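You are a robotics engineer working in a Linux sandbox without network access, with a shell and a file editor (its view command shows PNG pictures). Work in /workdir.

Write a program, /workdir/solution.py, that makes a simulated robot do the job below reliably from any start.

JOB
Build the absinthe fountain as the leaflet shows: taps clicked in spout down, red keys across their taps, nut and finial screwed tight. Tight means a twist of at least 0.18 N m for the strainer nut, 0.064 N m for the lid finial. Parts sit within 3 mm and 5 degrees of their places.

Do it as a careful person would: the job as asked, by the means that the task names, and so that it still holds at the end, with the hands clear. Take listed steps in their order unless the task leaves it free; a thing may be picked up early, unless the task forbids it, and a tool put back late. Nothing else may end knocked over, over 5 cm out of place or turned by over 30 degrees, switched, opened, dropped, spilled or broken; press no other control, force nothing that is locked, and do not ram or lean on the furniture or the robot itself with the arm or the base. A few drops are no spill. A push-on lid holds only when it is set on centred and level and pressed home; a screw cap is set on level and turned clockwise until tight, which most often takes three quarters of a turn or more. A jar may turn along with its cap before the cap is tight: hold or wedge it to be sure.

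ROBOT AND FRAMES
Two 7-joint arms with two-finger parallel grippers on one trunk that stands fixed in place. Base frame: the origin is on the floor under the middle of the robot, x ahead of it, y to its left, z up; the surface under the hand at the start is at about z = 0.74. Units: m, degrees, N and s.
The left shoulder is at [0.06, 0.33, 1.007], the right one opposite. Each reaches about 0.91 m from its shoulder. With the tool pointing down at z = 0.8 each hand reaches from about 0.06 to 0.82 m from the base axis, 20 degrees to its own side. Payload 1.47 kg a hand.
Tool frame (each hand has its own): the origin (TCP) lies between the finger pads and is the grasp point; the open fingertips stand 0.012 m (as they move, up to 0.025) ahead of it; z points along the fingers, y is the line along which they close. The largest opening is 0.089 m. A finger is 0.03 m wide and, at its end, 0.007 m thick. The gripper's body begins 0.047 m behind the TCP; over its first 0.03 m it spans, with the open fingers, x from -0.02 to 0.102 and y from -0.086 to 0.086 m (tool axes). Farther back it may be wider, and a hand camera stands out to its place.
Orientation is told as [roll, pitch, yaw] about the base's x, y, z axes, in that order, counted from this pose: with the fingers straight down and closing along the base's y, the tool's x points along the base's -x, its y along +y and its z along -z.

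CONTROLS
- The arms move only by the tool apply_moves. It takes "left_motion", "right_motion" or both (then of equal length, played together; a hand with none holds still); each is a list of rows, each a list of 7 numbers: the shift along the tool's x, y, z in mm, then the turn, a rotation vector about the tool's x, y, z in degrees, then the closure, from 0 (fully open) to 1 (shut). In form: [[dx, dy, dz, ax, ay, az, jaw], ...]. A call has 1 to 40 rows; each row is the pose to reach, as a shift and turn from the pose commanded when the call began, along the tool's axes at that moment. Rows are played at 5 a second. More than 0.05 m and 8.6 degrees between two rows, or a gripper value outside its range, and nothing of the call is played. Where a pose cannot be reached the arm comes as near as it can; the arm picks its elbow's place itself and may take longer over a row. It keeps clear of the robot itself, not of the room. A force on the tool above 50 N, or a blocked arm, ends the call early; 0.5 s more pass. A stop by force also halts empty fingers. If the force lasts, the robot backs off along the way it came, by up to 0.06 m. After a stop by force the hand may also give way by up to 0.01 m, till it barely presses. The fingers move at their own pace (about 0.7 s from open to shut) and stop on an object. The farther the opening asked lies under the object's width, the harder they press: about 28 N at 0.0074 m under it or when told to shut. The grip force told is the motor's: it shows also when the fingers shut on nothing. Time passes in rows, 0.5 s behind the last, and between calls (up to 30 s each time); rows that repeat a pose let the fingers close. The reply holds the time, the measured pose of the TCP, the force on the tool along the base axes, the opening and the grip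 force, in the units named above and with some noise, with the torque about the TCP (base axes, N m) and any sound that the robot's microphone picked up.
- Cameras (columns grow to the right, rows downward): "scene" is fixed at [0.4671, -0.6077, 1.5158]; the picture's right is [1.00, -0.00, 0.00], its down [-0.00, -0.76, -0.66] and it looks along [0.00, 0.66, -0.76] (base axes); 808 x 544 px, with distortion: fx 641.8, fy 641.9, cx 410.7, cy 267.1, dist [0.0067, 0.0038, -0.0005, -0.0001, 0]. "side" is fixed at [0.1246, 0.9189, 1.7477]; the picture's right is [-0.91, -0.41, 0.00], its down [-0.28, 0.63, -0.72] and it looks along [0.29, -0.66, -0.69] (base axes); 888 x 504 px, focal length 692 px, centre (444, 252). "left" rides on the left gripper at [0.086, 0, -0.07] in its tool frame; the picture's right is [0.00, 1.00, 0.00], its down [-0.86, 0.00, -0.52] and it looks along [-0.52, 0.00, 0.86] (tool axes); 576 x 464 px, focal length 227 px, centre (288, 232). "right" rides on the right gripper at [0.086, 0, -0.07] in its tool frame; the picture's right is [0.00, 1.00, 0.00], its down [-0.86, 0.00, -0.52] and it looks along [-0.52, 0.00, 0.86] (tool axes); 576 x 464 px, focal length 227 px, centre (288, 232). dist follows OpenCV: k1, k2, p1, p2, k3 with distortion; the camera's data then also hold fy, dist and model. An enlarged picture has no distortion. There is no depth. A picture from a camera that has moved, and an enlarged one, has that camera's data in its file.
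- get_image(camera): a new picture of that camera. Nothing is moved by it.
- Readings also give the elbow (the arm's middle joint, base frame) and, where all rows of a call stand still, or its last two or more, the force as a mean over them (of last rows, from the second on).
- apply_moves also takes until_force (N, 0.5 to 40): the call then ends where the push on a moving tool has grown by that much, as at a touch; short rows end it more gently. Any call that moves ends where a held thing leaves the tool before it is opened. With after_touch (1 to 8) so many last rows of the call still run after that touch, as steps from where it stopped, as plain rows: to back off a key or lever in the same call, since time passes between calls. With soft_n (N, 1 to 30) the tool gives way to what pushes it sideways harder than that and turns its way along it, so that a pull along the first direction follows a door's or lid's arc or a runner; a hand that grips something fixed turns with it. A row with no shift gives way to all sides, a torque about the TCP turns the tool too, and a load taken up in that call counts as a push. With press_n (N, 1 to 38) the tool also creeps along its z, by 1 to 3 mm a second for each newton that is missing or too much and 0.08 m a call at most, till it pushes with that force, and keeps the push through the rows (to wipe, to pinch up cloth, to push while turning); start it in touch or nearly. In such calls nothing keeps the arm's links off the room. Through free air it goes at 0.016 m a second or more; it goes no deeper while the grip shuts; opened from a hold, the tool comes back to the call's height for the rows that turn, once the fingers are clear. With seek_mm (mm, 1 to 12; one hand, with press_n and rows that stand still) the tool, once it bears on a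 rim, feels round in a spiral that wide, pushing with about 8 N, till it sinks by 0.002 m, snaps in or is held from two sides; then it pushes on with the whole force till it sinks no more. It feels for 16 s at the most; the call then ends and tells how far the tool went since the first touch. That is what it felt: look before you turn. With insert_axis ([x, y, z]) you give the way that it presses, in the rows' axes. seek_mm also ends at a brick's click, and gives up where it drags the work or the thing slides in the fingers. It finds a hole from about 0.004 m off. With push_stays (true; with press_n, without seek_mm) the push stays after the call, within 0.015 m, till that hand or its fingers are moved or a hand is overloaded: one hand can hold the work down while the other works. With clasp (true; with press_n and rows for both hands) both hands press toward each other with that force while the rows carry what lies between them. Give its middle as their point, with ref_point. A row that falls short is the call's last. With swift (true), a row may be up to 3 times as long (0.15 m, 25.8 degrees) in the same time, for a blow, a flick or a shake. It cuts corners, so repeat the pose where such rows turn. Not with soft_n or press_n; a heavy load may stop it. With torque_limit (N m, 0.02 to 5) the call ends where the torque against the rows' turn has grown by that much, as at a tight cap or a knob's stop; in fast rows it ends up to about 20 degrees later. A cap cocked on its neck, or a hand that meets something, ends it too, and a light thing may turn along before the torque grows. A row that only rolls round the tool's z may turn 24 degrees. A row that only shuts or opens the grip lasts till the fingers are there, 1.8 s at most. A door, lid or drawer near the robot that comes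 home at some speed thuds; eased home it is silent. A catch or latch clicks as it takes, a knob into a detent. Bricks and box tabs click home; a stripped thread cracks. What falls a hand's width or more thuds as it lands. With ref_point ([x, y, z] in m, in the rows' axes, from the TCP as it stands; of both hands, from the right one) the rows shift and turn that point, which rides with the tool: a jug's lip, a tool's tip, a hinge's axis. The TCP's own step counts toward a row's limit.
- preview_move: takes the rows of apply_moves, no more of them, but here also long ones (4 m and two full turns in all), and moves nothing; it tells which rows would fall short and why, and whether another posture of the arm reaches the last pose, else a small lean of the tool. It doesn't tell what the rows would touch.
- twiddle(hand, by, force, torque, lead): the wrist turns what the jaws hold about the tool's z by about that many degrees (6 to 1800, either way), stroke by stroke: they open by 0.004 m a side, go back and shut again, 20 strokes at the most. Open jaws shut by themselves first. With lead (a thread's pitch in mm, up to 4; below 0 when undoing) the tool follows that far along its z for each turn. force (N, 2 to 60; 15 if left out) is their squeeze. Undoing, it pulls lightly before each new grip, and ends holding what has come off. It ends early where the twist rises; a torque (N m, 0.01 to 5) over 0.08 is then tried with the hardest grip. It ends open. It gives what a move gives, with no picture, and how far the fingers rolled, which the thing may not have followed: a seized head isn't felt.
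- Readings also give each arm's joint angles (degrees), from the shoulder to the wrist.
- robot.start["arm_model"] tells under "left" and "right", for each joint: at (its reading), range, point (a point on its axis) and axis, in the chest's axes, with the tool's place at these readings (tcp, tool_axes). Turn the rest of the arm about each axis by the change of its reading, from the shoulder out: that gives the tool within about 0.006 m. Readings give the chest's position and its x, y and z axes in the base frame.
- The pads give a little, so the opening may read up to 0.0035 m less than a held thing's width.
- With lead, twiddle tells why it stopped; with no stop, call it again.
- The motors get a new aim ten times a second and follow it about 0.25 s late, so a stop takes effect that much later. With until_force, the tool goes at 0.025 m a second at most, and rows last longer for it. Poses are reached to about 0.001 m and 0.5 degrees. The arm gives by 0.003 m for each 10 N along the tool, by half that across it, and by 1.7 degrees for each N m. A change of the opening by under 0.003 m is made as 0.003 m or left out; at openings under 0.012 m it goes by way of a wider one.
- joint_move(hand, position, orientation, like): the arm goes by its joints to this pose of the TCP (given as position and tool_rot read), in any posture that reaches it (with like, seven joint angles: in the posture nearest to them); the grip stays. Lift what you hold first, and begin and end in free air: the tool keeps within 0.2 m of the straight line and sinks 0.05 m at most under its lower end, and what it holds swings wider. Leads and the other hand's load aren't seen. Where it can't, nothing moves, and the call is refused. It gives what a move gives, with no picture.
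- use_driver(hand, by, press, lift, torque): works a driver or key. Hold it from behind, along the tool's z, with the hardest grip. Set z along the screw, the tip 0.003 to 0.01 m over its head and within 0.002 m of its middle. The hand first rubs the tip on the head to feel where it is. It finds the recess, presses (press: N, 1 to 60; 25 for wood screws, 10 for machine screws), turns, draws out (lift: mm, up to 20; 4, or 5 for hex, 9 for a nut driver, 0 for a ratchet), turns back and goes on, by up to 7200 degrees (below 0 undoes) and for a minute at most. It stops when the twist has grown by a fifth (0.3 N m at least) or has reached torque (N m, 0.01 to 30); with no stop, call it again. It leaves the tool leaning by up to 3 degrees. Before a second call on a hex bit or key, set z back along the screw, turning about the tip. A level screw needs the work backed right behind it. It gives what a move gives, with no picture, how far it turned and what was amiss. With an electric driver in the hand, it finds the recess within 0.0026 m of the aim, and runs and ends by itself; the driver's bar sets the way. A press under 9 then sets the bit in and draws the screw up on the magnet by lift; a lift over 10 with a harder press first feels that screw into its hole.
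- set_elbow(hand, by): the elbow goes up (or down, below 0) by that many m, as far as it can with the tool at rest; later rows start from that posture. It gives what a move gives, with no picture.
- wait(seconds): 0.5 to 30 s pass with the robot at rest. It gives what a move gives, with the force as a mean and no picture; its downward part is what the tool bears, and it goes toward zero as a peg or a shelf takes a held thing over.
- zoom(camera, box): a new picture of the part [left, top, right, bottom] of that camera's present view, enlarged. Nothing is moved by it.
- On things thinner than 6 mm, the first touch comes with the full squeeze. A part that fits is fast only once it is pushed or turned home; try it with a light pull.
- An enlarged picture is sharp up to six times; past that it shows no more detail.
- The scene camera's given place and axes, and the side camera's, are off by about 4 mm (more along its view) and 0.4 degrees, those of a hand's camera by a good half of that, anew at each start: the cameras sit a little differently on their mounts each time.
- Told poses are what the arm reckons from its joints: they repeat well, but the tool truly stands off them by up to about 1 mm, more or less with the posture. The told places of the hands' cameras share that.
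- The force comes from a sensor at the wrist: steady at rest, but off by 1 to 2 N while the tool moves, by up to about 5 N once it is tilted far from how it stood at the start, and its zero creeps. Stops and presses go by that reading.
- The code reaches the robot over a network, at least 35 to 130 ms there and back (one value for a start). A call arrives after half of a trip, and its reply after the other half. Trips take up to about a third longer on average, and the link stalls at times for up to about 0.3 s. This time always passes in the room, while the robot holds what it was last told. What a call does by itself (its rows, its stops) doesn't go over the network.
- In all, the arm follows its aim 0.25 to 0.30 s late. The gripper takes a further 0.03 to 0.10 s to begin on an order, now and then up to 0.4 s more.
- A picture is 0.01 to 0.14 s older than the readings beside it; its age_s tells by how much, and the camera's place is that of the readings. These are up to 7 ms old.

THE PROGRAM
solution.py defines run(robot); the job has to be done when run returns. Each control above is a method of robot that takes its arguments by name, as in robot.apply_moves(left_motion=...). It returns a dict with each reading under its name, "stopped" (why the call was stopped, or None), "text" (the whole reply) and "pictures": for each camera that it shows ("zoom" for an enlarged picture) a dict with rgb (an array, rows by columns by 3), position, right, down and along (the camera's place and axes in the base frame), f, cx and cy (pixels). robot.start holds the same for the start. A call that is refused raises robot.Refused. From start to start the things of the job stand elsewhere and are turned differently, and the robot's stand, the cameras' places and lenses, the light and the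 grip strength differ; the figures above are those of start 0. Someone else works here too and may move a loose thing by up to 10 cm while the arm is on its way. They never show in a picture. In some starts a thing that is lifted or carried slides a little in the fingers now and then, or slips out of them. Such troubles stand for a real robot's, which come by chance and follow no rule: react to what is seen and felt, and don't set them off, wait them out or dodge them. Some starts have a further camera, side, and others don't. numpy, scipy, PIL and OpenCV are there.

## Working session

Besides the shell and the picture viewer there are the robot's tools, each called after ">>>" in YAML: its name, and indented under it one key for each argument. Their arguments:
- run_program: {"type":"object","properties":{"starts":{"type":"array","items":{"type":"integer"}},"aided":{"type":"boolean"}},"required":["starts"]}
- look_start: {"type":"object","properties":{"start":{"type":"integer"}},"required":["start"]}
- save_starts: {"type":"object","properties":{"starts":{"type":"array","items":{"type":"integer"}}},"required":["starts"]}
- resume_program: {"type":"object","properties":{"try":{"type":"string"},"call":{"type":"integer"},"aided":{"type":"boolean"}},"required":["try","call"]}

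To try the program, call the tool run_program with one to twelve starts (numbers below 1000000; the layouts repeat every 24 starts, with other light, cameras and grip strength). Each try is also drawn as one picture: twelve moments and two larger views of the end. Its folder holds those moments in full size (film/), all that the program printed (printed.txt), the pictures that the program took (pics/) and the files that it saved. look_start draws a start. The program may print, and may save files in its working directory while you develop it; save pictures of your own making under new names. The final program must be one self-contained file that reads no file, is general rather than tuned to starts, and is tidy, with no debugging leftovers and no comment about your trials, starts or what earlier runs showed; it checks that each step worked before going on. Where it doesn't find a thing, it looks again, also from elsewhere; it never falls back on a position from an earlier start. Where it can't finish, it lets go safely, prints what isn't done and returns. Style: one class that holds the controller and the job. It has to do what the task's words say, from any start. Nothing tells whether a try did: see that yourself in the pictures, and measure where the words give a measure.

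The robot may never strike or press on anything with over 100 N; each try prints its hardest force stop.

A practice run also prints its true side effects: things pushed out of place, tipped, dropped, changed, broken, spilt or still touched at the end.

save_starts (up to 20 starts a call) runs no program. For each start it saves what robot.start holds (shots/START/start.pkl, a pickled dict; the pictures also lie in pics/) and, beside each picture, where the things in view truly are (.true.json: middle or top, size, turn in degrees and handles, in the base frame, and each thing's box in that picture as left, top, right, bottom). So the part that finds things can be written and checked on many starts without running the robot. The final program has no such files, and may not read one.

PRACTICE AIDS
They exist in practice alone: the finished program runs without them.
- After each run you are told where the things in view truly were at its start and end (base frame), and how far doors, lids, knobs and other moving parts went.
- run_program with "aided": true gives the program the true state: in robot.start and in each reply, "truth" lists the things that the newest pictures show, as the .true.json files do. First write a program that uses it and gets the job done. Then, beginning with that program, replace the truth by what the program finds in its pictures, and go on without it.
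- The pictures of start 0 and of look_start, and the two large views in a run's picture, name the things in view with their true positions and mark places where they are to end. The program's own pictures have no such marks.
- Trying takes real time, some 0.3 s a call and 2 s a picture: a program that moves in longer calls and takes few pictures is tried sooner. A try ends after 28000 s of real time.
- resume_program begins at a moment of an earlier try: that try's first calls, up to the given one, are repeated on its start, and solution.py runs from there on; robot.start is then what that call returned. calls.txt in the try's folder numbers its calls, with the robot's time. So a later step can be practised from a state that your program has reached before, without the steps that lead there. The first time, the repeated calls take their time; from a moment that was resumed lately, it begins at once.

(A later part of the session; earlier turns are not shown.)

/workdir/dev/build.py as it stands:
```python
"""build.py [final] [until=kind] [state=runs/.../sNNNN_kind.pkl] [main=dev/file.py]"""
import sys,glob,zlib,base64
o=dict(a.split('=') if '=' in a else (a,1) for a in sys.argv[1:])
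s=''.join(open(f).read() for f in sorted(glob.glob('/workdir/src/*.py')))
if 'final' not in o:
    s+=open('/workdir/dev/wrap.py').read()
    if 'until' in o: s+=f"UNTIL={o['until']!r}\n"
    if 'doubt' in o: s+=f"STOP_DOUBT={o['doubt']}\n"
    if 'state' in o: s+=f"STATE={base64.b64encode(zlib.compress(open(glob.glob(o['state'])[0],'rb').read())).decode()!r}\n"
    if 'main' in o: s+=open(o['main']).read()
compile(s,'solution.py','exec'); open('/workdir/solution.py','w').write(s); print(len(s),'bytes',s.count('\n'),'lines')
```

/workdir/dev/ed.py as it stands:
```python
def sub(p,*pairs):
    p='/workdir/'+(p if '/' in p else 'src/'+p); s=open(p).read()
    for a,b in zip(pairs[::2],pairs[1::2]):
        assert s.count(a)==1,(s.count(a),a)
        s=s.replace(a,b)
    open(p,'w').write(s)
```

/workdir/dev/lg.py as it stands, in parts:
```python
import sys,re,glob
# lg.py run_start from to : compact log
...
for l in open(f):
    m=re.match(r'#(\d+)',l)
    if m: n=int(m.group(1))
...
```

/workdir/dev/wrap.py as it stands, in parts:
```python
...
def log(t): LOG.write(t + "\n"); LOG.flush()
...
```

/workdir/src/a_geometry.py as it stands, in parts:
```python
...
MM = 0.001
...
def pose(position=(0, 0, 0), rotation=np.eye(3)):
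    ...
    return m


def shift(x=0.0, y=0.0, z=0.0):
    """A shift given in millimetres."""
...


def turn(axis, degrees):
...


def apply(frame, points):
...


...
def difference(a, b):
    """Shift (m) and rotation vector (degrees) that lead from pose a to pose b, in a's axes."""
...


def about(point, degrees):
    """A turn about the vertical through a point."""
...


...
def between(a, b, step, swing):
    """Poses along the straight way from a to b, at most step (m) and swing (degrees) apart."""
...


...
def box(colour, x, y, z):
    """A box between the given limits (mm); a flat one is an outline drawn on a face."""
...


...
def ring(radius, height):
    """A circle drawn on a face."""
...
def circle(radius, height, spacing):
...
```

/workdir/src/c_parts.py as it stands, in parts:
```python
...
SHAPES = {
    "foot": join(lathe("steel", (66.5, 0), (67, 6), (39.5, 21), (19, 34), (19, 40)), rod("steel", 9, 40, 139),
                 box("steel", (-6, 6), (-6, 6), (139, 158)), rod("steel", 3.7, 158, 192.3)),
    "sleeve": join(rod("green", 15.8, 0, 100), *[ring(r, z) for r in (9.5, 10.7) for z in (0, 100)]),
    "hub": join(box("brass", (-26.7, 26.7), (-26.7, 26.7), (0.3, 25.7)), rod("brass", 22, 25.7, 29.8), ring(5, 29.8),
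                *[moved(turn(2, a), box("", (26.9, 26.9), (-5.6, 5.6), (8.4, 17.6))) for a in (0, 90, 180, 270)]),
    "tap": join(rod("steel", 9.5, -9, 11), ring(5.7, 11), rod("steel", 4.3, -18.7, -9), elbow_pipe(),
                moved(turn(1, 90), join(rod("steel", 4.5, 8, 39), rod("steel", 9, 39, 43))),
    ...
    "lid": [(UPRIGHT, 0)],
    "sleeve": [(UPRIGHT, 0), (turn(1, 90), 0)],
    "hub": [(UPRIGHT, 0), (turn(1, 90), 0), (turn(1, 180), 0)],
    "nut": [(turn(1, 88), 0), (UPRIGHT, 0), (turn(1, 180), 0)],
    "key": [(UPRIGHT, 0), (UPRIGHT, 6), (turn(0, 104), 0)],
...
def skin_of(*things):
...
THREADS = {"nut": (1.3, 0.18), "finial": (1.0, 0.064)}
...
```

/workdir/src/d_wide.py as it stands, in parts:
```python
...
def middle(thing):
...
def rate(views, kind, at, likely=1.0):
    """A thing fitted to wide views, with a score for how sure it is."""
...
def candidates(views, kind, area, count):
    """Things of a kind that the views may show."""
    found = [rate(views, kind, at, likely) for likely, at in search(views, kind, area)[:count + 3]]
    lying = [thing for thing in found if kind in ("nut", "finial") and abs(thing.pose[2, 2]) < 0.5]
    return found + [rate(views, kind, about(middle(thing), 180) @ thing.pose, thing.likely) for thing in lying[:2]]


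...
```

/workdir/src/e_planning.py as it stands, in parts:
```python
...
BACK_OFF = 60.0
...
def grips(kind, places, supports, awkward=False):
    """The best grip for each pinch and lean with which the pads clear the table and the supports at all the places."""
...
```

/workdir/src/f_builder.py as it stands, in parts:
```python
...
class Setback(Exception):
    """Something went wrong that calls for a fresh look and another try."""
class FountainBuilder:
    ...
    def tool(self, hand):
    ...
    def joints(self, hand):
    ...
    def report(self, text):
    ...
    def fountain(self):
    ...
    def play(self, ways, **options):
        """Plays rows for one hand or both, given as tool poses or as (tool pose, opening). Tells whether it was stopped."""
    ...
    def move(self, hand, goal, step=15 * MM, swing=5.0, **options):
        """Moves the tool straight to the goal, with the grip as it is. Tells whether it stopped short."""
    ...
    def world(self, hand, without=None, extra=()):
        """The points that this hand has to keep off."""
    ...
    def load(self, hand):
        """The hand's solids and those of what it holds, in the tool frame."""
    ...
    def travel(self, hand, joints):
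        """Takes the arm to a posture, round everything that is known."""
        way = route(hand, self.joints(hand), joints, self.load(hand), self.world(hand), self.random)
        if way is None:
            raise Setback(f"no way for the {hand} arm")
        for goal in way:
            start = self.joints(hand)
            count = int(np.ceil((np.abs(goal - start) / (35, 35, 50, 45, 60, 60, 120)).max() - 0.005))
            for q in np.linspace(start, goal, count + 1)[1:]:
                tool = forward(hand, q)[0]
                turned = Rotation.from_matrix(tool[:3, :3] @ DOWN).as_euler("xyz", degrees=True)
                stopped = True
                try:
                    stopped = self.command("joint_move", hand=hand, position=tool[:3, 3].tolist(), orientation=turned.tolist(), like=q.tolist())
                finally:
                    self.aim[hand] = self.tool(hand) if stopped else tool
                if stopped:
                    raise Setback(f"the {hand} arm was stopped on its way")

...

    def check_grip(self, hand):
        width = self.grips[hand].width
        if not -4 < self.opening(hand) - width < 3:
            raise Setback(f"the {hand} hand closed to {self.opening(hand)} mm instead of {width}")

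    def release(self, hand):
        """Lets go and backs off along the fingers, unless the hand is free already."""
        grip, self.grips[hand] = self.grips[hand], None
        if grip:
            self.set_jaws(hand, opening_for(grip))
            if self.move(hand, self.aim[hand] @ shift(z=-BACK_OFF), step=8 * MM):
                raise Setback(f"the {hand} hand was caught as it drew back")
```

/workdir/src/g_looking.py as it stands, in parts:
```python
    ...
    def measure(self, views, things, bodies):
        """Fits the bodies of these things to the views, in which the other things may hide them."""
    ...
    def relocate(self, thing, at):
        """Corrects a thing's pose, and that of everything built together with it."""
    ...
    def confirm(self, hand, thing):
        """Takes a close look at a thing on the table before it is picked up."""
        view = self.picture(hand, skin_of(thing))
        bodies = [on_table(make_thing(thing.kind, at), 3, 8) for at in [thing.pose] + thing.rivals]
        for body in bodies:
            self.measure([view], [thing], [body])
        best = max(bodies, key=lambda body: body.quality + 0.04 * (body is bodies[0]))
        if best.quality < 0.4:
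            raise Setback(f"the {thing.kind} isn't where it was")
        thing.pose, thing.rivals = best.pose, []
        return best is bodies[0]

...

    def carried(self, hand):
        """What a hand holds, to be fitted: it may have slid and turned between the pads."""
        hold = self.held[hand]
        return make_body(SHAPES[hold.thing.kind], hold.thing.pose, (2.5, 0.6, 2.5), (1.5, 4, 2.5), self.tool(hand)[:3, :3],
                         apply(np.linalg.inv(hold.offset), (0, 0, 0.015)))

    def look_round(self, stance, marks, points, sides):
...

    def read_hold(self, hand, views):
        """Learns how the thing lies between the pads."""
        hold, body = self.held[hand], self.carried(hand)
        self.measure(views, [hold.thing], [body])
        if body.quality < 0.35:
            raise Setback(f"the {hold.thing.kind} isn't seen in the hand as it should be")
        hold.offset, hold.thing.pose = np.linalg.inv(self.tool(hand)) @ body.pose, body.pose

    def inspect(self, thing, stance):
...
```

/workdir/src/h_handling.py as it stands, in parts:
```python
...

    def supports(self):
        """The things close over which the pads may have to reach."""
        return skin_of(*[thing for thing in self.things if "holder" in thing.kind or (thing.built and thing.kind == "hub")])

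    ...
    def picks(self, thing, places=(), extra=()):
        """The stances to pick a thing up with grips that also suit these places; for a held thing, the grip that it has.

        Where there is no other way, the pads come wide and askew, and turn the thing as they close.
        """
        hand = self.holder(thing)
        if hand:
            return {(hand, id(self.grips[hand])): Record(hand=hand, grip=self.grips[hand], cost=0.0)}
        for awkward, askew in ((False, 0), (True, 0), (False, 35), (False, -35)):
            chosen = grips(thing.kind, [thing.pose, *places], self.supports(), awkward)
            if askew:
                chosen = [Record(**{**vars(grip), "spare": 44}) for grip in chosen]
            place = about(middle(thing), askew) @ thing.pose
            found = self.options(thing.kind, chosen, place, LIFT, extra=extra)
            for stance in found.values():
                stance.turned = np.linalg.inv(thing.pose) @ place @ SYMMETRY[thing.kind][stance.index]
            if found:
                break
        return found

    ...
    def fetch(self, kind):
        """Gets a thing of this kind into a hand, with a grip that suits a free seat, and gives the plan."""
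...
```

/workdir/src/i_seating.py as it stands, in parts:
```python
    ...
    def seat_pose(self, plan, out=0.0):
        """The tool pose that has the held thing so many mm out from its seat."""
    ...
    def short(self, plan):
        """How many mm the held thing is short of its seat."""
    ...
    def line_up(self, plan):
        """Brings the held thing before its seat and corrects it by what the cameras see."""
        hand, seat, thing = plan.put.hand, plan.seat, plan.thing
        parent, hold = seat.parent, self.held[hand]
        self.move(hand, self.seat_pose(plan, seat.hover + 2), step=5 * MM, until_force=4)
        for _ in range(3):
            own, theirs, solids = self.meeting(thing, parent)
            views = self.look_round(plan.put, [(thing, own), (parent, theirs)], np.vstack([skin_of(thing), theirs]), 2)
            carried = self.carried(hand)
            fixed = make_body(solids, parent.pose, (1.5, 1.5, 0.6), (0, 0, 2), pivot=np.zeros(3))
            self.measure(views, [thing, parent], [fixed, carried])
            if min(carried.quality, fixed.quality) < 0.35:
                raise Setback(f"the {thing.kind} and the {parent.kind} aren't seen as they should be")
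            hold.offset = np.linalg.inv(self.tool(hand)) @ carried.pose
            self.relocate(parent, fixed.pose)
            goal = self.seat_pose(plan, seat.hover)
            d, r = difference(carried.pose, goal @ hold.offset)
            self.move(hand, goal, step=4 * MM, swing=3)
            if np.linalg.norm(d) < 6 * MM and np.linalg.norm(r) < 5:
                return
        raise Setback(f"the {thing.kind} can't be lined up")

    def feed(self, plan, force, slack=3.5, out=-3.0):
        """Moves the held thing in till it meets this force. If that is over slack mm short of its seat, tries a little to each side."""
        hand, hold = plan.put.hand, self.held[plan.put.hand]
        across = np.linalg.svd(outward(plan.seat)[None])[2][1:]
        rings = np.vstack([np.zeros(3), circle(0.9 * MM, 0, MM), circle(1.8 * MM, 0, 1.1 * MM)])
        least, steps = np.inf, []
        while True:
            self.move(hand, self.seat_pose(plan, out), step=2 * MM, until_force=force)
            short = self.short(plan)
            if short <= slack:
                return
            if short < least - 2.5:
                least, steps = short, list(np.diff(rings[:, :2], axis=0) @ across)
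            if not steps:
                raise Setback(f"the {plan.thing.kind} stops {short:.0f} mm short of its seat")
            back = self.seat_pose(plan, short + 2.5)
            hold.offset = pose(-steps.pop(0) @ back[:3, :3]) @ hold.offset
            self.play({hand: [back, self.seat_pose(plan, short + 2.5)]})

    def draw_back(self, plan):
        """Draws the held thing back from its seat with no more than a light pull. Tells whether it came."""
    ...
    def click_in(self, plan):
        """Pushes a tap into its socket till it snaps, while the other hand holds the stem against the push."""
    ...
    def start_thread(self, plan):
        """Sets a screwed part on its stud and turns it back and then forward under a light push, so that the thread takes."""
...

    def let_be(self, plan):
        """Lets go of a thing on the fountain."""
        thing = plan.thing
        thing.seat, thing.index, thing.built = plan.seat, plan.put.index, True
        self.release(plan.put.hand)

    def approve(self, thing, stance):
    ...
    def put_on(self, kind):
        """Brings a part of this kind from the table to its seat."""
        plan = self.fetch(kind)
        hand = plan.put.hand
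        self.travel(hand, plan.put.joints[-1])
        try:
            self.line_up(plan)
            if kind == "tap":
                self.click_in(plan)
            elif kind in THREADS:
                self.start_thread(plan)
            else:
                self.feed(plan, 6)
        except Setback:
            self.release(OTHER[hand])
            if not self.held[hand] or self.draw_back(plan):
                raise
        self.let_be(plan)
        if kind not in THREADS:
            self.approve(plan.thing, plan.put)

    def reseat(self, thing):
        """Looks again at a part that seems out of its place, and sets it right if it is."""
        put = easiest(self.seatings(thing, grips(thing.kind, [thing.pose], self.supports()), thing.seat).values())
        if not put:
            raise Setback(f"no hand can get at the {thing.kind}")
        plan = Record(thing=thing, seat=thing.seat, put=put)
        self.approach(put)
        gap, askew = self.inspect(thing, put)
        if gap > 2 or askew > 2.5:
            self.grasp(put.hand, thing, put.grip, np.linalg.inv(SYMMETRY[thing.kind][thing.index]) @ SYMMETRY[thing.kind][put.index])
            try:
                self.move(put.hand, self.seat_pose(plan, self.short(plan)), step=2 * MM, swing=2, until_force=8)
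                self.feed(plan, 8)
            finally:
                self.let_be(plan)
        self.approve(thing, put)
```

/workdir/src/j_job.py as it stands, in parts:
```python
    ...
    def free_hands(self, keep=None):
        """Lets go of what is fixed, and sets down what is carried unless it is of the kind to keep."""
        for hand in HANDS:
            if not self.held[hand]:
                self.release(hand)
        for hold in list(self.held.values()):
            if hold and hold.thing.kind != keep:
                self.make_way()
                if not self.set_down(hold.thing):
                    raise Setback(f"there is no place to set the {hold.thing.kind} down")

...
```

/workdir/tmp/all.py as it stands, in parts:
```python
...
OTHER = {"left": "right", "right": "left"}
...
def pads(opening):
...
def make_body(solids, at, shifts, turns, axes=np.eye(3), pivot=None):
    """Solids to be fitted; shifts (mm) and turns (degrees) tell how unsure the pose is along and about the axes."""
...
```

View /workdir/tmp/s.png

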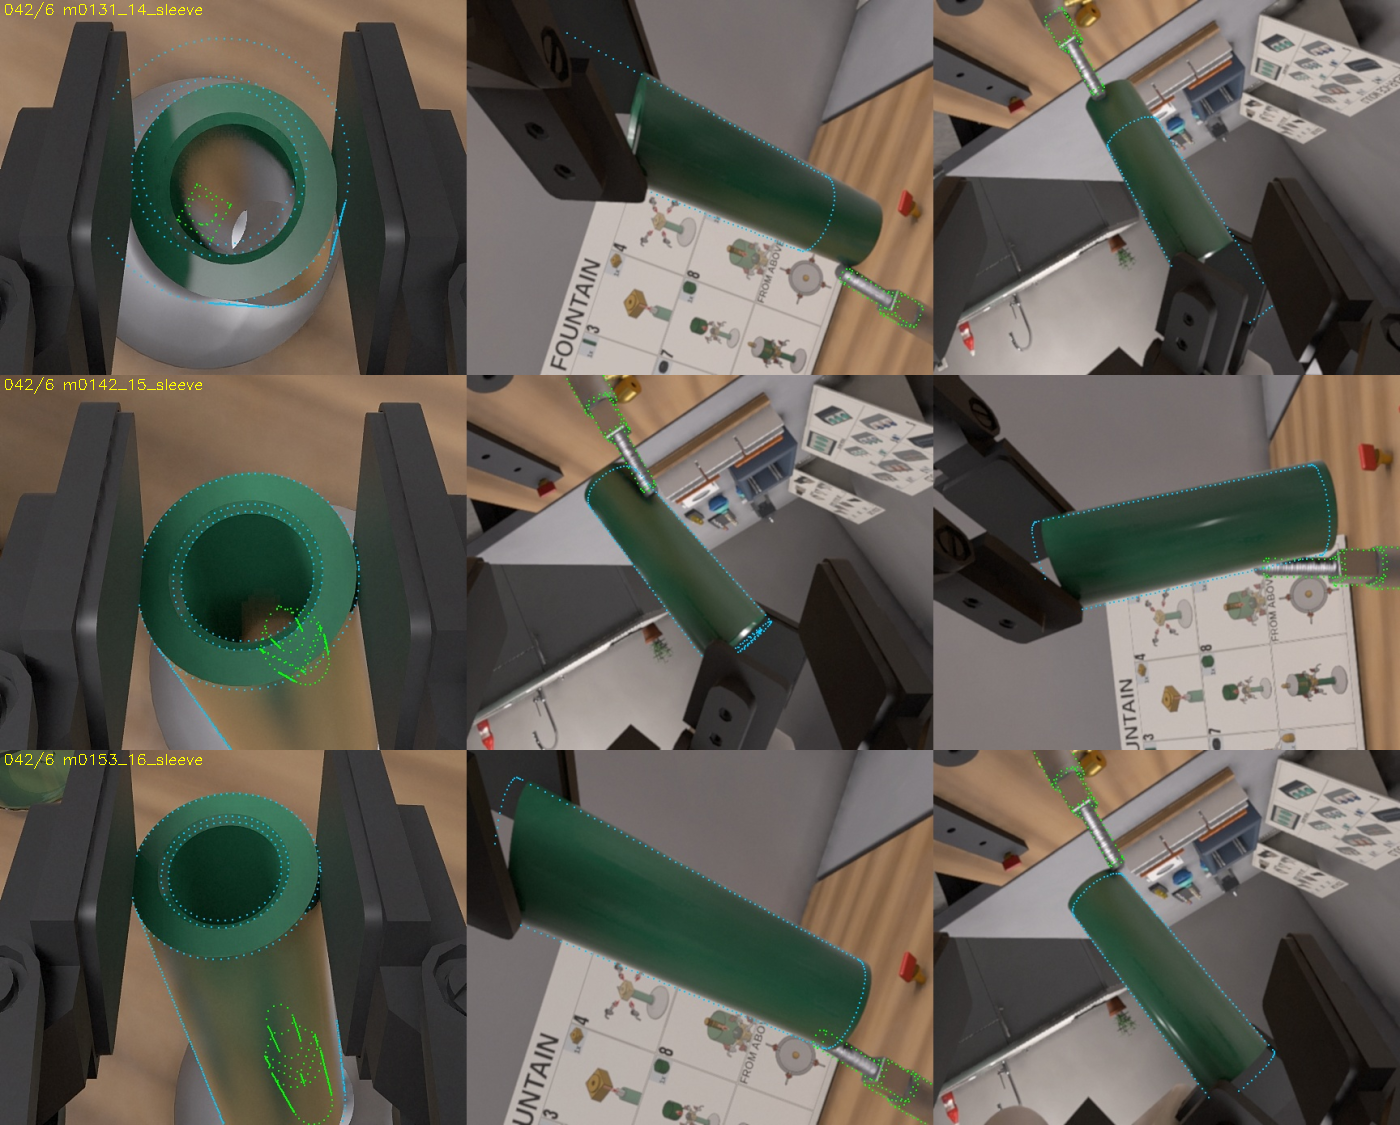

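```bash
cd /workdir && grep -h survey runs/042_start6/log.txt | cut -c1-700; python3 dev/lg.py 042_start11 116 400 s | cut -c1-200 | head -40; cat dev/wrap.py
```

```text
   survey foot(721,-61,0;0.62) bowl(815,166,0;0.50) lid(652,278,0;0.68) sleeve(590,-310,0;0.59) hub(656,103,0;0.56) nut(646,-198,88;0.65) key(847,-221,0;0.52) key(787,-214,0;0.52) key(808,-322,0;0.52) key(526,-313,0;0.41) finial(694,-258,100;0.60) tap holder(536,84,0;0.52) tap(506,159,0;0.51) tap(522,55,0;0.50) tap(530,4,0;0.50) tap(514,107,0;0.49) key holder(529,-234,0;0.77) seal(605,-132,0;0.67)
   survey foot(689,-65,0;0.62) bowl(815,166,0;0.58) lid(651,278,0;0.75) hub(656,103,180;0.58) nut(646,-198,88;0.69) key(846,-221,0;0.64) key(808,-323,0;0.63) key(787,-214,0;0.63) key(526,-313,0;0.46) finial(695,-259,100;0.68) tap holder(535,84,0;0.66) tap(522,55,0;0.50) tap(530,4,0;0.50) tap(506,159,0;0.49) tap(514,107,0;0.48) key holder(529,-233,0;0.82) seal(606,-132,0;0.72)
   survey foot(689,-65,0;0.62) bowl(816,166,0;0.51) lid(651,278,0;0.74) nut(646,-199,88;0.67) key(847,-221,0;0.66) key(807,-323,0;0.66) key(788,-214,0;0.62) key(526,-313,0;0.46) finial(694,-257,100;0.68) tap holder(535,84,0;0.67) tap(530,4,0;0.50) tap(522,56,0;0.50) tap(514,107,0;0.49) tap(506,158,0;0.49) key holder(529,-234,0;0.82) seal(605,-133,0;0.72)
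   survey foot(687,-66,0;0.62) bowl(814,167,0;0.47) lid(651,279,0;0.71) nut(646,-198,88;0.64) key(788,-214,0;0.54) key(847,-221,0;0.52) key(809,-323,0;0.46) key(525,-312,0;0.43) finial(695,-258,100;0.59) tap holder(536,83,0;0.55) tap(530,4,0;0.50) tap(522,56,0;0.50) tap(514,107,0;0.49) tap(506,158,0;0.48) key holder(529,-234,0;0.75) seal(605,-132,0;0.66)
   m0120_12_sleeve q=0.67/274 d=[-0.6,0,0.6] r=[0,0,0]
   m0139_13_sleeve q=0.68/175 d=[-1.4,1.4,1.9] r=[0,0,-0.6] q=0.85/366 d=[0.5,-0.3,1.3] r=[0,-0.1,0]
   m0150_14_foot q=0.59/849 d=[0.3,0.8,-0.7] r=[0,0,0.2] q=0.72/432 d=[0,0.2,-1.0] r=[0.2,0.3,-1.4]
   inspect sleeve [ 0.3  0.6 -0.1] [ 0.  -0.3 -1.4]
== #150 265s the sleeve is in place
== step hub at call 150 clock 264.8 real 283 cpu 70
== take hub at [0.605 0.018 0.765] w=54 left lean 50 cost 2.1 -> left lean 40 cost 1.5 STOPOVER
   m0190_15_hub q=0.92/219 d=[0.8,0.1,0.3] r=[0,0,0]
== #196 326s SETBACK no way for the left arm
== step hub at call 196 clock 326.2 real 330 cpu 82
== take hub at [0.606 0.018 0.81 ] w=54 held -> left lean 40 cost 1.8 STOPOVER
== #202 350s SETBACK no way for the right arm
== step hub at call 202 clock 349.9 real 376 cpu 101
== take hub at [0.522 0.376 0.797] w=54 held -> left lean 40 cost 1.6 STOPOVER
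   m0213_16_hub q=0.76/334 d=[0,0.6,-0.5] r=[1.0,-1.3,-1.7]
== take hub at [0.507 0.377 0.767] w=54 left lean 10 cost 1.1 -> left lean 80 cost 2.2
   m0230_17_hub q=0.72/330 d=[-0.9,-1.3,-1.2] r=[0,0,1.2]
   m0254_18_hub q=0.65/255 d=[0.5,0,0.2] r=[0,0,-0.5] q=0.63/541 d=[0.6,0.2,-0.1] r=[-0.5,0.5,0.2]
   m0308_19_foot q=0.73/276 d=[1.0,-0.1,0.2] r=[0,0,0] q=0.66/938 d=[2.3,2.3,-3.1] r=[-1.7,1.7,0]
   inspect hub [ 0.8  1.4 21.8] [-2.1  1.6  0.1]
== #308 520s SETBACK the hub sits 21.9 mm and 2.7 degrees out of its place
== step hub at call 308 clock 519.8 real 618 cpu 127


# ================= development wrapper
import pickle, base64, time, zlib, traceback, re
LOG = open("log.txt", "w")
class Proxy:
    def __init__(s, robot, n=0):
        s._r, s.n, s.Refused = robot, n, robot.Refused
        s.start = robot.start
    def __getattr__(s, name):
        f = getattr(s._r, name)
        def call(**kw):
            s.n += 1
            try: L = f(**kw)
            except s.Refused as e:
                log(f"#{s.n} {name} REFUSED {e}"); raise
            if name not in ("zoom", "wait"):
                hs = [h for h in HANDS if h + "_motion" in kw or kw.get("hand") == h]
                t = " | ".join(f"{h[0]} p={np.round(np.array(L[h+'_position'])*1000,1).tolist()} r={L[h+'_tool_rot']} F={L[h+'_ft_force']} M={L[h+'_moment']} w={L[h+'_grip_width']*1000:.1f}" for h in hs)
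                rows = [kw[h + "_motion"] for h in hs if h + "_motion" in kw]
                ex = {k: v for k, v in kw.items() if k not in ("left_motion", "right_motion", "hand", "position", "orientation", "like")}
                log(f"#{s.n} {L['clock']} {name[:5]} {[(len(r), np.round(r[-1],1).tolist()) for r in rows] or ''} {ex or ''} {t} {(L['stopped'] or '')[:70]} {' '.join(re.findall('heard.*', L['text']))}".replace(", ", ","))
            return L
        return call
def log(t): LOG.write(t + "\n"); LOG.flush()
def overlay(view, bodies):
    im = (255 * (view.rgb / 255.) ** (1 / 1.3)).astype(np.uint8).copy()
    for k, b in enumerate(bodies):
        p, _ = edges(moved(b.pose, b.solids), view.eye, max(0.5 * MM, 5 * np.linalg.norm(b.pose[:3, 3] - view.eye) / view.f))
        p = p[((p - view.eye) @ view.camera[:3, 2] > 0.01)]
        p = p[~hidden(view.blockers, view.eye, p, 0.3 * MM)]
        for u, w in project(view, p) + 0.5:
            if 0 <= u < im.shape[1] - 1 and 0 <= w < im.shape[0] - 1: im[int(w):int(w) + 2, int(u):int(u) + 2] = [(0, 255, 0), (0, 200, 255), (255, 0, 255)][k % 3]
    return im
_make_view = make_view
def make_view(picture, camera, blockers):
    v = _make_view(picture, camera, blockers); v.rgb = picture["rgb"]; v.lens = {k: picture[k] for k in ("f", "cx", "cy")}; return v
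class Dev(FountainBuilder):
    k = 0
    def measure(self, views, things, bodies):
        before = [b.pose.copy() for b in bodies]
        import copy; b0 = copy.deepcopy(bodies)
        super().measure(views, things, bodies)
        self.k += 1; name = f"m{self.robot.n:04d}_{self.k % 100:02d}_{things[0].kind}"
        ims = [overlay(v, bodies) for v in views]; H = max(i.shape[0] for i in ims)
        cv2.imwrite(name + ".jpg", np.hstack([np.pad(i, ((0, H - i.shape[0]), (0, 0), (0, 0))) for i in ims])[..., ::-1])
        pickle.dump(([dict(rgb=cv2.imencode(".jpg", v.rgb, [1, 97])[1], lens=v.lens, camera=v.camera, blockers=v.blockers, hands=v.hands) for v in views], b0), open(name + ".pkl", "wb"))
        log(f"   {name} " + " ".join(f"q={b.quality:.2f}/{b.seen} d={np.round((apply(b.pose,b.pivot)-apply(p,b.pivot))/MM,1).tolist()} r={np.round(Rotation.from_matrix(b.pose[:3,:3]@p[:3,:3].T).as_rotvec(degrees=True),1).tolist()}" for b, p in zip(bodies, before)).replace(", ", ","))
    def report(self, text):
        super().report(text); log(f"== #{self.robot.n} {self.reading['clock']:.0f}s {'SETBACK ' * isinstance(text, Setback)}{text}")
    def twist(self, hand, centre):
        t = super().twist(hand, centre); log(f"   twist {t:.3f}"); return t
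    def inspect(self, thing, stance):
        r = super().inspect(thing, stance); d, a = difference(place_of(thing.seat) @ SYMMETRY[thing.kind][thing.index], thing.pose)
        log(f"   inspect {thing.kind} {np.round(d/MM,1)} {np.round(a,1)}"); return r
    def survey(self):
        super().survey(); log("   survey " + " ".join(f"{t.kind}({t.pose[0,3]*1000:.0f},{t.pose[1,3]*1000:.0f},{angle(t.pose[:3,2],Z):.0f};{t.score:.2f})" for t in self.things if not t.built or t.kind == "foot"))
    def plan_turning(self, thing):
        s = super().plan_turning(thing); log(f"== turning {s.hand} lean {angle(s.tool[:3,2],-Z):.0f} arc {s.arc.first}..{s.arc.last} cost {s.cost:.1f}"); return s
    def take(self, plan):
        f = lambda s: f"{s.hand} lean {angle(s.tool[:3,2],-Z):.0f} cost {s.cost:.1f}" if hasattr(s, "tool") else "held"
        log(f"== take {plan.thing.kind} at {np.round(plan.thing.pose[:3,3],3)} w={plan.pick.grip.width} {f(plan.pick)} -> {f(plan.put)} {'STOPOVER' * hasattr(plan, 'place')}{'RELAY' * hasattr(plan, 'meeting')}")
        return super().take(plan)
    def step(self, kind):
        state = {k: v for k, v in self.__dict__.items() if k not in ("robot", "reading")}
        state["lenses"] = {h: dict(l, rgb=np.zeros(l["rgb"].shape[:2] + (0,))) for h, l in self.lenses.items()}
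        pickle.dump((self.robot.n, state), open(f"s{self.robot.n:04d}_{kind}.pkl", "wb"))
        log(f"== step {kind} at call {self.robot.n} clock {self.reading['clock']} real {time.time()-T0:.0f} cpu {time.process_time():.0f}")
        if kind == UNTIL or (self.doubt >= STOP_DOUBT): raise KeyboardInterrupt
        super().step(kind)
UNTIL = None; STOP_DOUBT = 9; STATE = None; T0 = time.time()
def main(b): b.build(); b.stand_clear()
def run(robot):
    if STATE:
        n, state = pickle.loads(zlib.decompress(base64.b64decode(STATE)))
        b = Dev.__new__(Dev); b.__dict__.update(state); b.robot = Proxy(robot, n); b.reading = robot.start
    else: b = Dev(Proxy(robot))
    try: main(b)
    except KeyboardInterrupt: pass
    except Exception: t = traceback.format_exc(); log(t); print(t[-150:])
    print(f"calls {b.robot.n} real {time.time()-T0:.0f} cpu {time.process_time():.0f}")
```

```bash
cd /workdir && cat src/e_planning.py
```

```text
# ---------------------------------------------------------------- planning: room, grips and routes

AMPLE = 15 * MM
BACK_OFF = 60.0
LIFT = [Z * 45 * MM]
# Shut fingers that lie just over the lid's shoulder, ready to hold it down.
PRESSES = [Record(tool=shift(43, 0, 30) @ turn(1, lean) @ pose(rotation=DOWN) @ turn(2, roll) @ shift(z=-fingertip(0)), width=0, spare=0, cost=0)
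           for lean, roll in product((60, 70, 80), (-90, 90))]


def room_for(solids, world):
    """How far the solids stay from the world's points, up to an ample distance."""
    centres, radii = solids["frame"][:, :3, 3], np.linalg.norm(half_sizes(solids), axis=1) + AMPLE
    close = world.query(centres, distance_upper_bound=radii.max())[0] < radii
    if not close.any():
        return AMPLE
    near = np.unique(np.concatenate(world.query_ball_point(centres[close], radii[close], return_sorted=False)))
    return min(AMPLE, distance(solids[close], world.data[near]).min())


def room(hand, joints, solids, world):
    """How far an arm, with these solids on its tool, stays from the world and the table."""
    tool, elbow, wrist = forward(hand, joints)
    centres, radii = arm_balls(tool, elbow, wrist)
    solids = moved(tool, solids)
    gaps = np.minimum(world.query(centres, distance_upper_bound=0.12)[0], centres[:, 2] - TABLE) - radii
    return min(gaps.min(), lowest(solids).min() - TABLE, room_for(solids, world))


def crowding(gap):
    """The cost of having little room."""
    return np.inf if gap < MM else 2 * (1 - gap / AMPLE) ** 2 + 2 * MM / gap


def cheapest(bounds, evaluate, tries=np.inf):
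    """The cheapest of some options; evaluate(i) gives option i or None, and costs no less than bounds[i]."""
    best = None
    for count, i in enumerate(np.argsort(bounds)):
        if count >= tries or not bounds[i] < (best.cost if best else np.inf):
            break
        option = evaluate(i)
        if option and option.cost < (best.cost if best else np.inf):
            best = option
    return best


def struck(points, leaning, offsets, low, high, margin):
    """For each offset (aside, past) of the pads in a leaning frame, whether they meet points that lie low to high mm to a side."""
    x, y, z = apply(np.linalg.inv(leaning), points).T / MM
    near = (np.abs(y) > low) & (np.abs(y) < high) & (z > -40) & (z < 20) & (np.abs(x) < 32)
    return ((np.abs(x[near] - offsets[:, :1]) < 16 + margin) & (z[near] < offsets[:, 1:] + margin)).any(1)


@lru_cache(None)
def grip_choices(kind, awkward=False):
    """For each pinch and lean of the hand, the grips that the kind's own shape allows, best first."""
    choices, pinches = [], AWKWARD_PINCHES.get(kind, []) if awkward else PINCHES[kind]
    for (frame, width, depth), lean in product(pinches, np.arange(-180, 180, 5 if kind == "tap" else 10)):
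        leaning = frame @ pose(rotation=DOWN) @ turn(1, lean)
        offsets = np.array(list(product(np.arange(-13, 13.1), np.arange(2, depth + 0.1))))
        if kind != "bowl":
            offsets = offsets[~struck(SKINS[kind], leaning, offsets, width / 2 + 1, width / 2 + 8, 0.4)]
        aside, past = offsets.T
        costs = 4 / np.minimum(15 - np.abs(aside), past) + np.abs(aside) / 20 + (depth - past) / 20
        order = np.argsort(costs)
        tools = leaning @ shift(aside, 0, past - fingertip(width))
        choices.append(Record(leaning=leaning, width=width, offsets=offsets[order], tools=tools[order],
                              grips=[Record(tool=tools[i], width=width, spare=14, cost=costs[i]) for i in order]))
    return [choice for choice in choices if choice.grips]


def grips(kind, places, supports, awkward=False):
    """The best grip for each pinch and lean with which the pads clear the table and the supports at all the places."""
    best = []
    for choice in grip_choices(kind, awkward):
        tools = np.array(places)[:, None] @ choice.tools
        tips = tools[..., 2, :] @ shift([-16, -16, 16, 16], np.array([-1, 1, -1, 1]) * (choice.width / 2 + 14), fingertip(choice.width))[:, :, 3].T
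        usable = ((tips.min(-1) > TABLE + 1.3 * MM) & (tools[..., 2, 2] < 0)).all(0)
        for place in places if usable.any() else ():
            usable &= ~struck(supports, place @ choice.leaning, choice.offsets, choice.width / 2 - 1.5, choice.width / 2 + 15, 1.5)
        if usable.any():
            best.append(choice.grips[usable.argmax()])
    return best


def opening_for(grip):
    return min(round(grip.width) + grip.spare, FULL_OPENING)


def stances(hand, chosen, places, leads, world):
    """For each grip that can be used at one of the places, the cheapest way to stand so, by the grip's id.

    The hand must be able to back off along its fingers, and to carry the thing along the leads (shifts in the room).
    """
    tools = places[None] @ np.array([grip.tool for grip in chosen]).reshape(-1, 1, 4, 4)
    g, p = np.nonzero(tools[..., 2, 2] < -0.1)
    if not len(g):
        return {}
    ways = np.stack([tools[g, p], tools[g, p] @ shift(z=-25), tools[g, p] @ shift(z=-BACK_OFF)]
                    + [pose(lead) @ tools[g, p] for lead in leads], 1)
    strain, joints = follow(hand, ways)
    strain += 0.7 * (1 + ways[:, 0, 2, 2])

    def evaluate(i):
        solids = gripper(opening_for(chosen[g[i]]))
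        gaps = []
        for q in joints[i]:
            gaps.append(room(hand, q, solids, world))
            if gaps[-1] < MM:
                return None
        body = room(hand, joints[i, 0], solids[12:], world)
        return Record(cost=strain[i] + crowding(min(gaps)) / 3 + crowding(body - 3 * MM) + crowding(gaps[2] - 4 * MM),
                      hand=hand, grip=chosen[g[i]], index=p[i], joints=joints[i], tool=ways[i, 0])

    found = [cheapest(np.where(g == k, strain, np.inf), evaluate, 8) for k in np.unique(g)]
    return {(hand, id(stance.grip)): stance for stance in found if stance}


def swept(stance):
    """Points on the arm in each posture of a stance."""
    return [arm_skin(stance.hand, joints, opening_for(stance.grip)) for joints in stance.joints]


def pairs(picks, puts):
    """The plans that use the same hand and grip at both ends."""
    return [Record(pick=pick, put=puts[key], cost=pick.grip.cost + pick.cost + puts[key].cost)
            for key, pick in picks.items() if key in puts]


def grips_of(found):
    """The different grips that these stances use."""
    return list({id(stance.grip): stance.grip for stance in found}.values())


def easiest(found):
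    """The stance with the least cost, counting that of its grip; None if there is none."""
    return min(found, key=lambda stance: stance.cost + stance.grip.cost, default=None)


def arc(hand, joints, centre, solids, world):
    """The widest swing of a tool about the vertical through the centre, up to 120 degrees: its angles and postures."""
    tool = forward(hand, joints)[0]
    postures, strains = {0: joints}, {0: 0.0}
    for sense in (1, -1):
        angles, before = sense * np.arange(10, 121, 10), joints
        for a, strain, options in zip(angles, *inverse(hand, about(centre, angles) @ tool)):
            jump = np.abs(options - before).max(1)
            spare = np.minimum(options * mirror(hand) - JOINT_LOW, JOINT_HIGH - options * mirror(hand)).min(1)
            costs = np.where((jump < 30) & (spare > 10), strain + jump / 30, np.inf)
            before = options[costs.argmin()]
            if costs.min() == np.inf or room(hand, before, solids, world) < 3 * MM:
                break
            postures[a], strains[a] = before, strain[costs.argmin()]
    while len(postures) > 13:
        del postures[max((min(postures), max(postures)), key=strains.get)]
    return Record(first=max(postures), last=min(postures), postures=list(postures.values()))


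def between_hands(giver, taker):
    """How far two hands that grip the same thing stay apart while either comes in or backs off."""
    gaps = []
    for (tool, grip), (other, its_grip) in ((giver, taker), (taker, giver)):
        standing = cKDTree(apply(other, hand_skin(round(its_grip.width))))
        gaps += [room_for(moved(tool @ shift(z=-back), gripper(opening_for(grip))), standing) for back in (0, 20, 40)]
    return min(gaps)


def meet(giver, taker, places, worlds):
    """The easiest of the places for a thing to pass between two hands, each given as (hand, tool on the thing, grip)."""
    backs = shift(z=[0, -25, -BACK_OFF])
    found = [follow(hand, (places @ tool)[:, None] @ backs) for hand, tool, _ in (giver, taker)]
    strain = found[0][0] + found[1][0]

    def evaluate(i):
        sides = [Record(hand=hand, grip=grip, joints=joints[i]) for (hand, _, grip), (_, joints) in zip((giver, taker), found)]
        gaps = []
        for side, other in (sides, sides[::-1]):
            facing = cKDTree(np.vstack(swept(other)))
            for q in side.joints:
                centres, radii = arm_balls(*forward(side.hand, q))
                gaps += [room(side.hand, q, gripper(opening_for(side.grip)), worlds[side.hand]), (facing.query(centres)[0] - radii).min()]
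        return Record(cost=strain[i], give=sides[0], accept=sides[1]) if min(gaps) > 0.9 * AMPLE else None

    return cheapest(strain, evaluate, 15)


def route(hand, start, goal, solids, world, random):
    """Postures to pass through, joint by joint, from one posture to another; None if no way is found."""
    ends = forward(hand, np.array([start, goal]))[0]
    spare = np.array([room(hand, q, solids, world) for q in (start, goal)])

    def free(joints):
        away = np.linalg.norm(forward(hand, joints)[0][:3, 3] - ends[:, :3, 3], axis=1)
        return room(hand, joints, solids, world) > min(AMPLE, (spare + 0.1 * away).min()) - 2 * MM

    def passable(a, b):
        count = int(np.abs(b - a) @ (1, 1, 0.7, 0.7, 0.4, 0.4, 0.2) / 1.5) + 1
        return all(free(a + (b - a) * t) for t in random.permutation(spaced(count, 1)))

    if passable(start, goal):
        return [goal]
    blends = start + (goal - start) * np.clip(random.uniform(-0.4, 1.4, (120, 1)), 0, 1)
    tools = forward(hand, blends)[0]
    inward = unit((SHOULDER[hand] - tools[:, :3, 3]) * (1, 1, 0))
    steps = Z + inward * random.uniform(-0.3, 1, (120, 1)) + random.normal(size=(120, 3)) * 0.4
    strain, joints = inverse(hand, pose(steps * random.uniform(0.02, 0.18, (120, 1))) @ tools)
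    strain += np.abs(joints - blends[:, None]).sum(-1) / 30
    nodes = [joints[i, k] for i, k in enumerate(strain.argmin(1)) if strain[i, k] < np.inf]
    nodes = np.array([start, goal] + list(filter(free, nodes)))
    lengths = np.linalg.norm((nodes[:, None] - nodes) * (2, 2, 1.5, 1.5, 1, 1, 0.5), axis=-1) + 20
    checked = set()
    for _ in range(300):
        before = dijkstra(lengths, indices=0, return_predecessors=True)[1]
        if before[1] < 0:
            break
        path = [1]
        while path[0] != 0:
            path.insert(0, before[path[0]])
        for a, b in zip(path, path[1:]):
            if (a, b) not in checked and not passable(nodes[a], nodes[b]):
                lengths[a, b] = lengths[b, a] = 0
                break
            checked.add((a, b))
        else:
            return list(nodes[path[1:]])
    return None
```

```bash
cd /workdir/dev && cat > e1.py <<'EOF'
from ed import sub
sub('c_parts.py', '''ring(5, 29.8),
''', '''ring(5, 29.8),
                box("", (-6.6, 6.6), (-6.6, 6.6), (0.1, 0.1)),
''', '''(turn(1, 90), 0), (turn(1, 180), 0)],
    "nut"''', '''(turn(1, 90), 0)],
    "nut"''')
sub('d_wide.py', '''    lying = [thing for thing in found if kind in ("nut", "finial") and abs(thing.pose[2, 2]) < 0.5]
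    return found + [rate(views, kind, about(middle(thing), 180) @ thing.pose, thing.likely) for thing in lying[:2]]
''', '''    for thing in found[:2]:
        if kind in ("hub", "nut", "finial") and abs(thing.pose[2, 2]) < 0.5:
            found.append(rate(views, kind, about(middle(thing), 180) @ thing.pose, thing.likely))
        elif kind == "hub":
            found.append(rate(views, kind, thing.pose @ shift(z=30) @ turn(0, 180), 0.7 * thing.likely))
    return found
''')
sub('g_looking.py', '''key=lambda body: body.quality + 0.04 * (body is bodies[0]))''', '''key=lambda body: body.seen * (body.quality - 0.3 + 0.04 * (body is bodies[0])))''',
'''    def carried(self, hand):
        """What a hand holds, to be fitted: it may have slid and turned between the pads."""
        hold = self.held[hand]
        return make_body(SHAPES[hold.thing.kind], hold.thing.pose, (2.5, 0.6, 2.5), (1.5, 4, 2.5), self.tool(hand)[:3, :3],
                         apply(np.linalg.inv(hold.offset), (0, 0, 0.015)))
''', '''    def carried(self, hand, sunk):
        """What a hand holds, to be fitted: it may have sunk (mm), slid and turned between the pads."""
        hold, axes = self.held[hand], self.tool(hand)[:3, :3]
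        at = pose(axes @ (axes[2] * (1, 0, 1)) * -sunk * MM) @ hold.thing.pose
        return make_body(SHAPES[hold.thing.kind], at, (2.5, 0.6, 2.5), (1.5, 4, 2.5), axes,
                         apply(np.linalg.inv(at) @ self.tool(hand), (0, 0, 0.015)))
''',
'''    def read_hold(self, hand, views):
        """Learns how the thing lies between the pads."""
        hold, body = self.held[hand], self.carried(hand)
        self.measure(views, [hold.thing], [body])
        if body.quality < 0.35:
            raise Setback(f"the {hold.thing.kind} isn't seen in the hand as it should be")
        hold.offset, hold.thing.pose = np.linalg.inv(self.tool(hand)) @ body.pose, body.pose
''', '''    def read_hold(self, hand, views, parent=None, solids=None):
        """Learns how the thing lies between the pads and, from these solids of it, where its parent stands."""
        hold, fits = self.held[hand], []
        for sunk in (0, 13, 26):
            bodies = [make_body(solids, parent.pose, (1.5, 1.5, 0.6), (0, 0, 2), pivot=np.zeros(3))] if parent else []
            bodies.append(self.carried(hand, sunk))
            self.measure(views, [hold.thing, parent], bodies)
            fits.append(Record(bodies=bodies, cost=0.06 * (sunk > 0) - bodies[-1].quality))
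            if bodies[-1].quality > 0.62:
                break
        bodies = min(fits, key=lambda found: found.cost).bodies
        if min(body.quality for body in bodies) < 0.35:
            raise Setback(f"the {hold.thing.kind} isn't seen in the hand as it should be")
        hold.offset, hold.thing.pose = np.linalg.inv(self.tool(hand)) @ bodies[-1].pose, bodies[-1].pose
        if parent:
            self.relocate(parent, bodies[0].pose)
''')
sub('f_builder.py', '''            if self.move(hand, self.aim[hand] @ shift(z=-BACK_OFF), step=8 * MM):
''', '''            if self.play({hand: between(self.aim[hand], self.aim[hand] @ shift(z=-BACK_OFF), 8 * MM, 5)}):
''', '''        way = route(hand, self.joints(hand), joints, self.load(hand), self.world(hand), self.random)
        if way is None:
''', '''        start, solids, world = self.joints(hand), self.load(hand), self.world(hand)
        way = next(filter(None, (route(hand, start, joints, solids, world, self.random, spread) for spread in (0, 12, 25, 40))), None)
        if not way:
''', '''    def check_grip(self, hand):''', '''    def shaky(self, hand):
        """Whether the held thing has slid far from where it was gripped."""
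        return np.linalg.norm((self.held[hand].offset @ self.grips[hand].tool)[:3, 3]) > 12 * MM

    def check_grip(self, hand):''')
sub('e_planning.py', '''def route(hand, start, goal, solids, world, random):
    """Postures to pass through, joint by joint, from one posture to another; None if no way is found."""''',
'''def route(hand, start, goal, solids, world, random, spread):
    """Postures to pass through from one posture to another, sought so many degrees round the straight way; None if there are none."""''',
'''(120, 1)), 0, 1)
''', '''(120, 1)), 0, 1) + random.normal(size=(120, 7)) * spread
''')
sub('h_handling.py', '''    def supports(self):
        """The things close over which the pads may have to reach."""
        return skin_of(*[thing for thing in self.things if "holder" in thing.kind or (thing.built and thing.kind == "hub")])''',
'''    def supports(self):
        """The things close over which the pads may have to reach."""
        return skin_of(*[thing for thing in self.things if "holder" in thing.kind or (thing.done and thing.kind == "hub")])''',
'''            return {(hand, id(self.grips[hand])): Record(hand=hand, grip=self.grips[hand], cost=0.0)}
''', '''            grip = Record(**{**vars(self.grips[hand]), "tool": np.linalg.inv(self.held[hand].offset)})
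            return {(hand, id(grip)): Record(hand=hand, grip=grip, cost=0.0)}
''')
sub('i_seating.py', '''        parent, hold = seat.parent, self.held[hand]
        self.move(hand, self.seat_pose(plan, seat.hover + 2), step=5 * MM, until_force=4)
''', '''        parent, hold, above = seat.parent, self.held[hand], self.aim[hand]
        if self.move(hand, self.seat_pose(plan, seat.hover + 2), step=4 * MM, until_force=4):
            self.move(hand, above)
''', '''            carried = self.carried(hand)
            fixed = make_body(solids, parent.pose, (1.5, 1.5, 0.6), (0, 0, 2), pivot=np.zeros(3))
            self.measure(views, [thing, parent], [fixed, carried])
            if min(carried.quality, fixed.quality) < 0.35:
                raise Setback(f"the {thing.kind} and the {parent.kind} aren't seen as they should be")
            hold.offset = np.linalg.inv(self.tool(hand)) @ carried.pose
            self.relocate(parent, fixed.pose)
            goal = self.seat_pose(plan, seat.hover)
            d, r = difference(carried.pose, goal @ hold.offset)
''', '''            self.read_hold(hand, views, parent, solids)
            if self.shaky(hand):
                raise Setback(f"the {thing.kind} has slid in the fingers")
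            goal = self.seat_pose(plan, seat.hover)
            d, r = difference(thing.pose, goal @ hold.offset)
''', '''circle(1.8 * MM, 0, 1.1 * MM)])''', '''circle(1.8 * MM, 0, 1.1 * MM), np.zeros(3)])''',
'''        plan = self.fetch(kind)
        hand = plan.put.hand
        self.travel(hand, plan.put.joints[-1])
        try:
            self.line_up(plan)
            if kind == "tap":
                self.click_in(plan)
            elif kind in THREADS:
                self.start_thread(plan)
            else:
                self.feed(plan, 6)
        except Setback:
            self.release(OTHER[hand])
            if not self.held[hand] or self.draw_back(plan):
                raise
        self.let_be(plan)
''', '''        plan = self.fetch(kind)
        self.travel(plan.put.hand, plan.put.joints[-1])
        with self.fitting(plan):
            self.line_up(plan)
            if kind == "tap":
                self.click_in(plan)
            elif kind in THREADS:
                self.start_thread(plan)
            else:
                self.feed(plan, 6)
''', '''    def let_be(self, plan):
        """Lets go of a thing on the fountain."""
        thing = plan.thing
        thing.seat, thing.index, thing.built = plan.seat, plan.put.index, True
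        self.release(plan.put.hand)
''', '''    @contextmanager
    def fitting(self, plan):
        """Lets go of a thing once it is fitted. After a setback it takes the thing off again, unless it sits fast."""
        thing, hand = plan.thing, plan.put.hand
        thing.built = False
        try:
            yield
        except Setback as setback:
            self.release(OTHER[hand])
            if not self.held[hand] or self.draw_back(plan):
                raise
            self.report(setback)
        thing.seat, thing.index, thing.built = plan.seat, plan.put.index, True
        self.release(hand)
''', '''            try:
                self.move(put.hand, self.seat_pose(plan, self.short(plan)), step=2 * MM, swing=2, until_force=8)
                self.feed(plan, 8)
            finally:
                self.let_be(plan)
''', '''            with self.fitting(plan):
                self.move(put.hand, self.seat_pose(plan, self.short(plan)), step=2 * MM, swing=2, until_force=8)
                self.feed(plan, 8)
''')
sub('j_job.py', '''        for hold in list(self.held.values()):
            if hold and hold.thing.kind != keep:''', '''        for hand, hold in list(self.held.items()):
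            if hold and (hold.thing.kind != keep or self.shaky(hand)):''',
'''unless it is of the kind to keep."""''', '''unless it is of the kind to keep and safely held."""''')
EOF
python3 e1.py; head -25 ../src/a_geometry.py
```

```text
"""Builds the absinthe fountain with two arms, guided by the hand cameras and the wrist forces."""
from collections import Counter
from functools import lru_cache
from itertools import product
from types import SimpleNamespace as Record

import cv2
import numpy as np
from scipy import ndimage
from scipy.optimize import linear_sum_assignment
from scipy.sparse.csgraph import dijkstra
from scipy.spatial import cKDTree
from scipy.spatial.transform import Rotation

MM = 0.001
X, Y, Z = np.eye(3)
TABLE = 0.74


# ---------------------------------------------------------------- poses

def rot(axis, degrees):
    """Rotation matrices about the x (0), y (1) or z (2) axis."""
    a = np.radians(degrees)
    m = np.zeros(np.shape(a) + (3, 3))
```

```bash
cd /workdir/dev && python3 - <<'EOF'
from ed import sub
sub('a_geometry.py', 'from functools import lru_cache\n', 'from contextlib import contextmanager\nfrom functools import lru_cache\n')
s = open('wrap.py').read()
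s = s.replace('class Dev(FountainBuilder):', '''_route = route
def route(hand, start, goal, solids, world, random, spread):
    t = time.process_time(); w = _route(hand, start, goal, solids, world, random, spread)
    if w is None or spread:
        log(f"   route {hand} spread {spread} {w and len(w)} {time.process_time()-t:.0f}s")
        if w is None and spread == 0: pickle.dump((hand, start, goal, solids, world.data.astype(np.float32)), open(f"route{int(time.time()-T0)}.pkl", "wb"))
    return w
class Dev(FountainBuilder):''')
open('wrap.py', 'w').write(s)
EOF
cd .. && python3 dev/build.py doubt=1.5 && python3 -m py_compile solution.py
```

```text
110020 bytes 2171 lines
```

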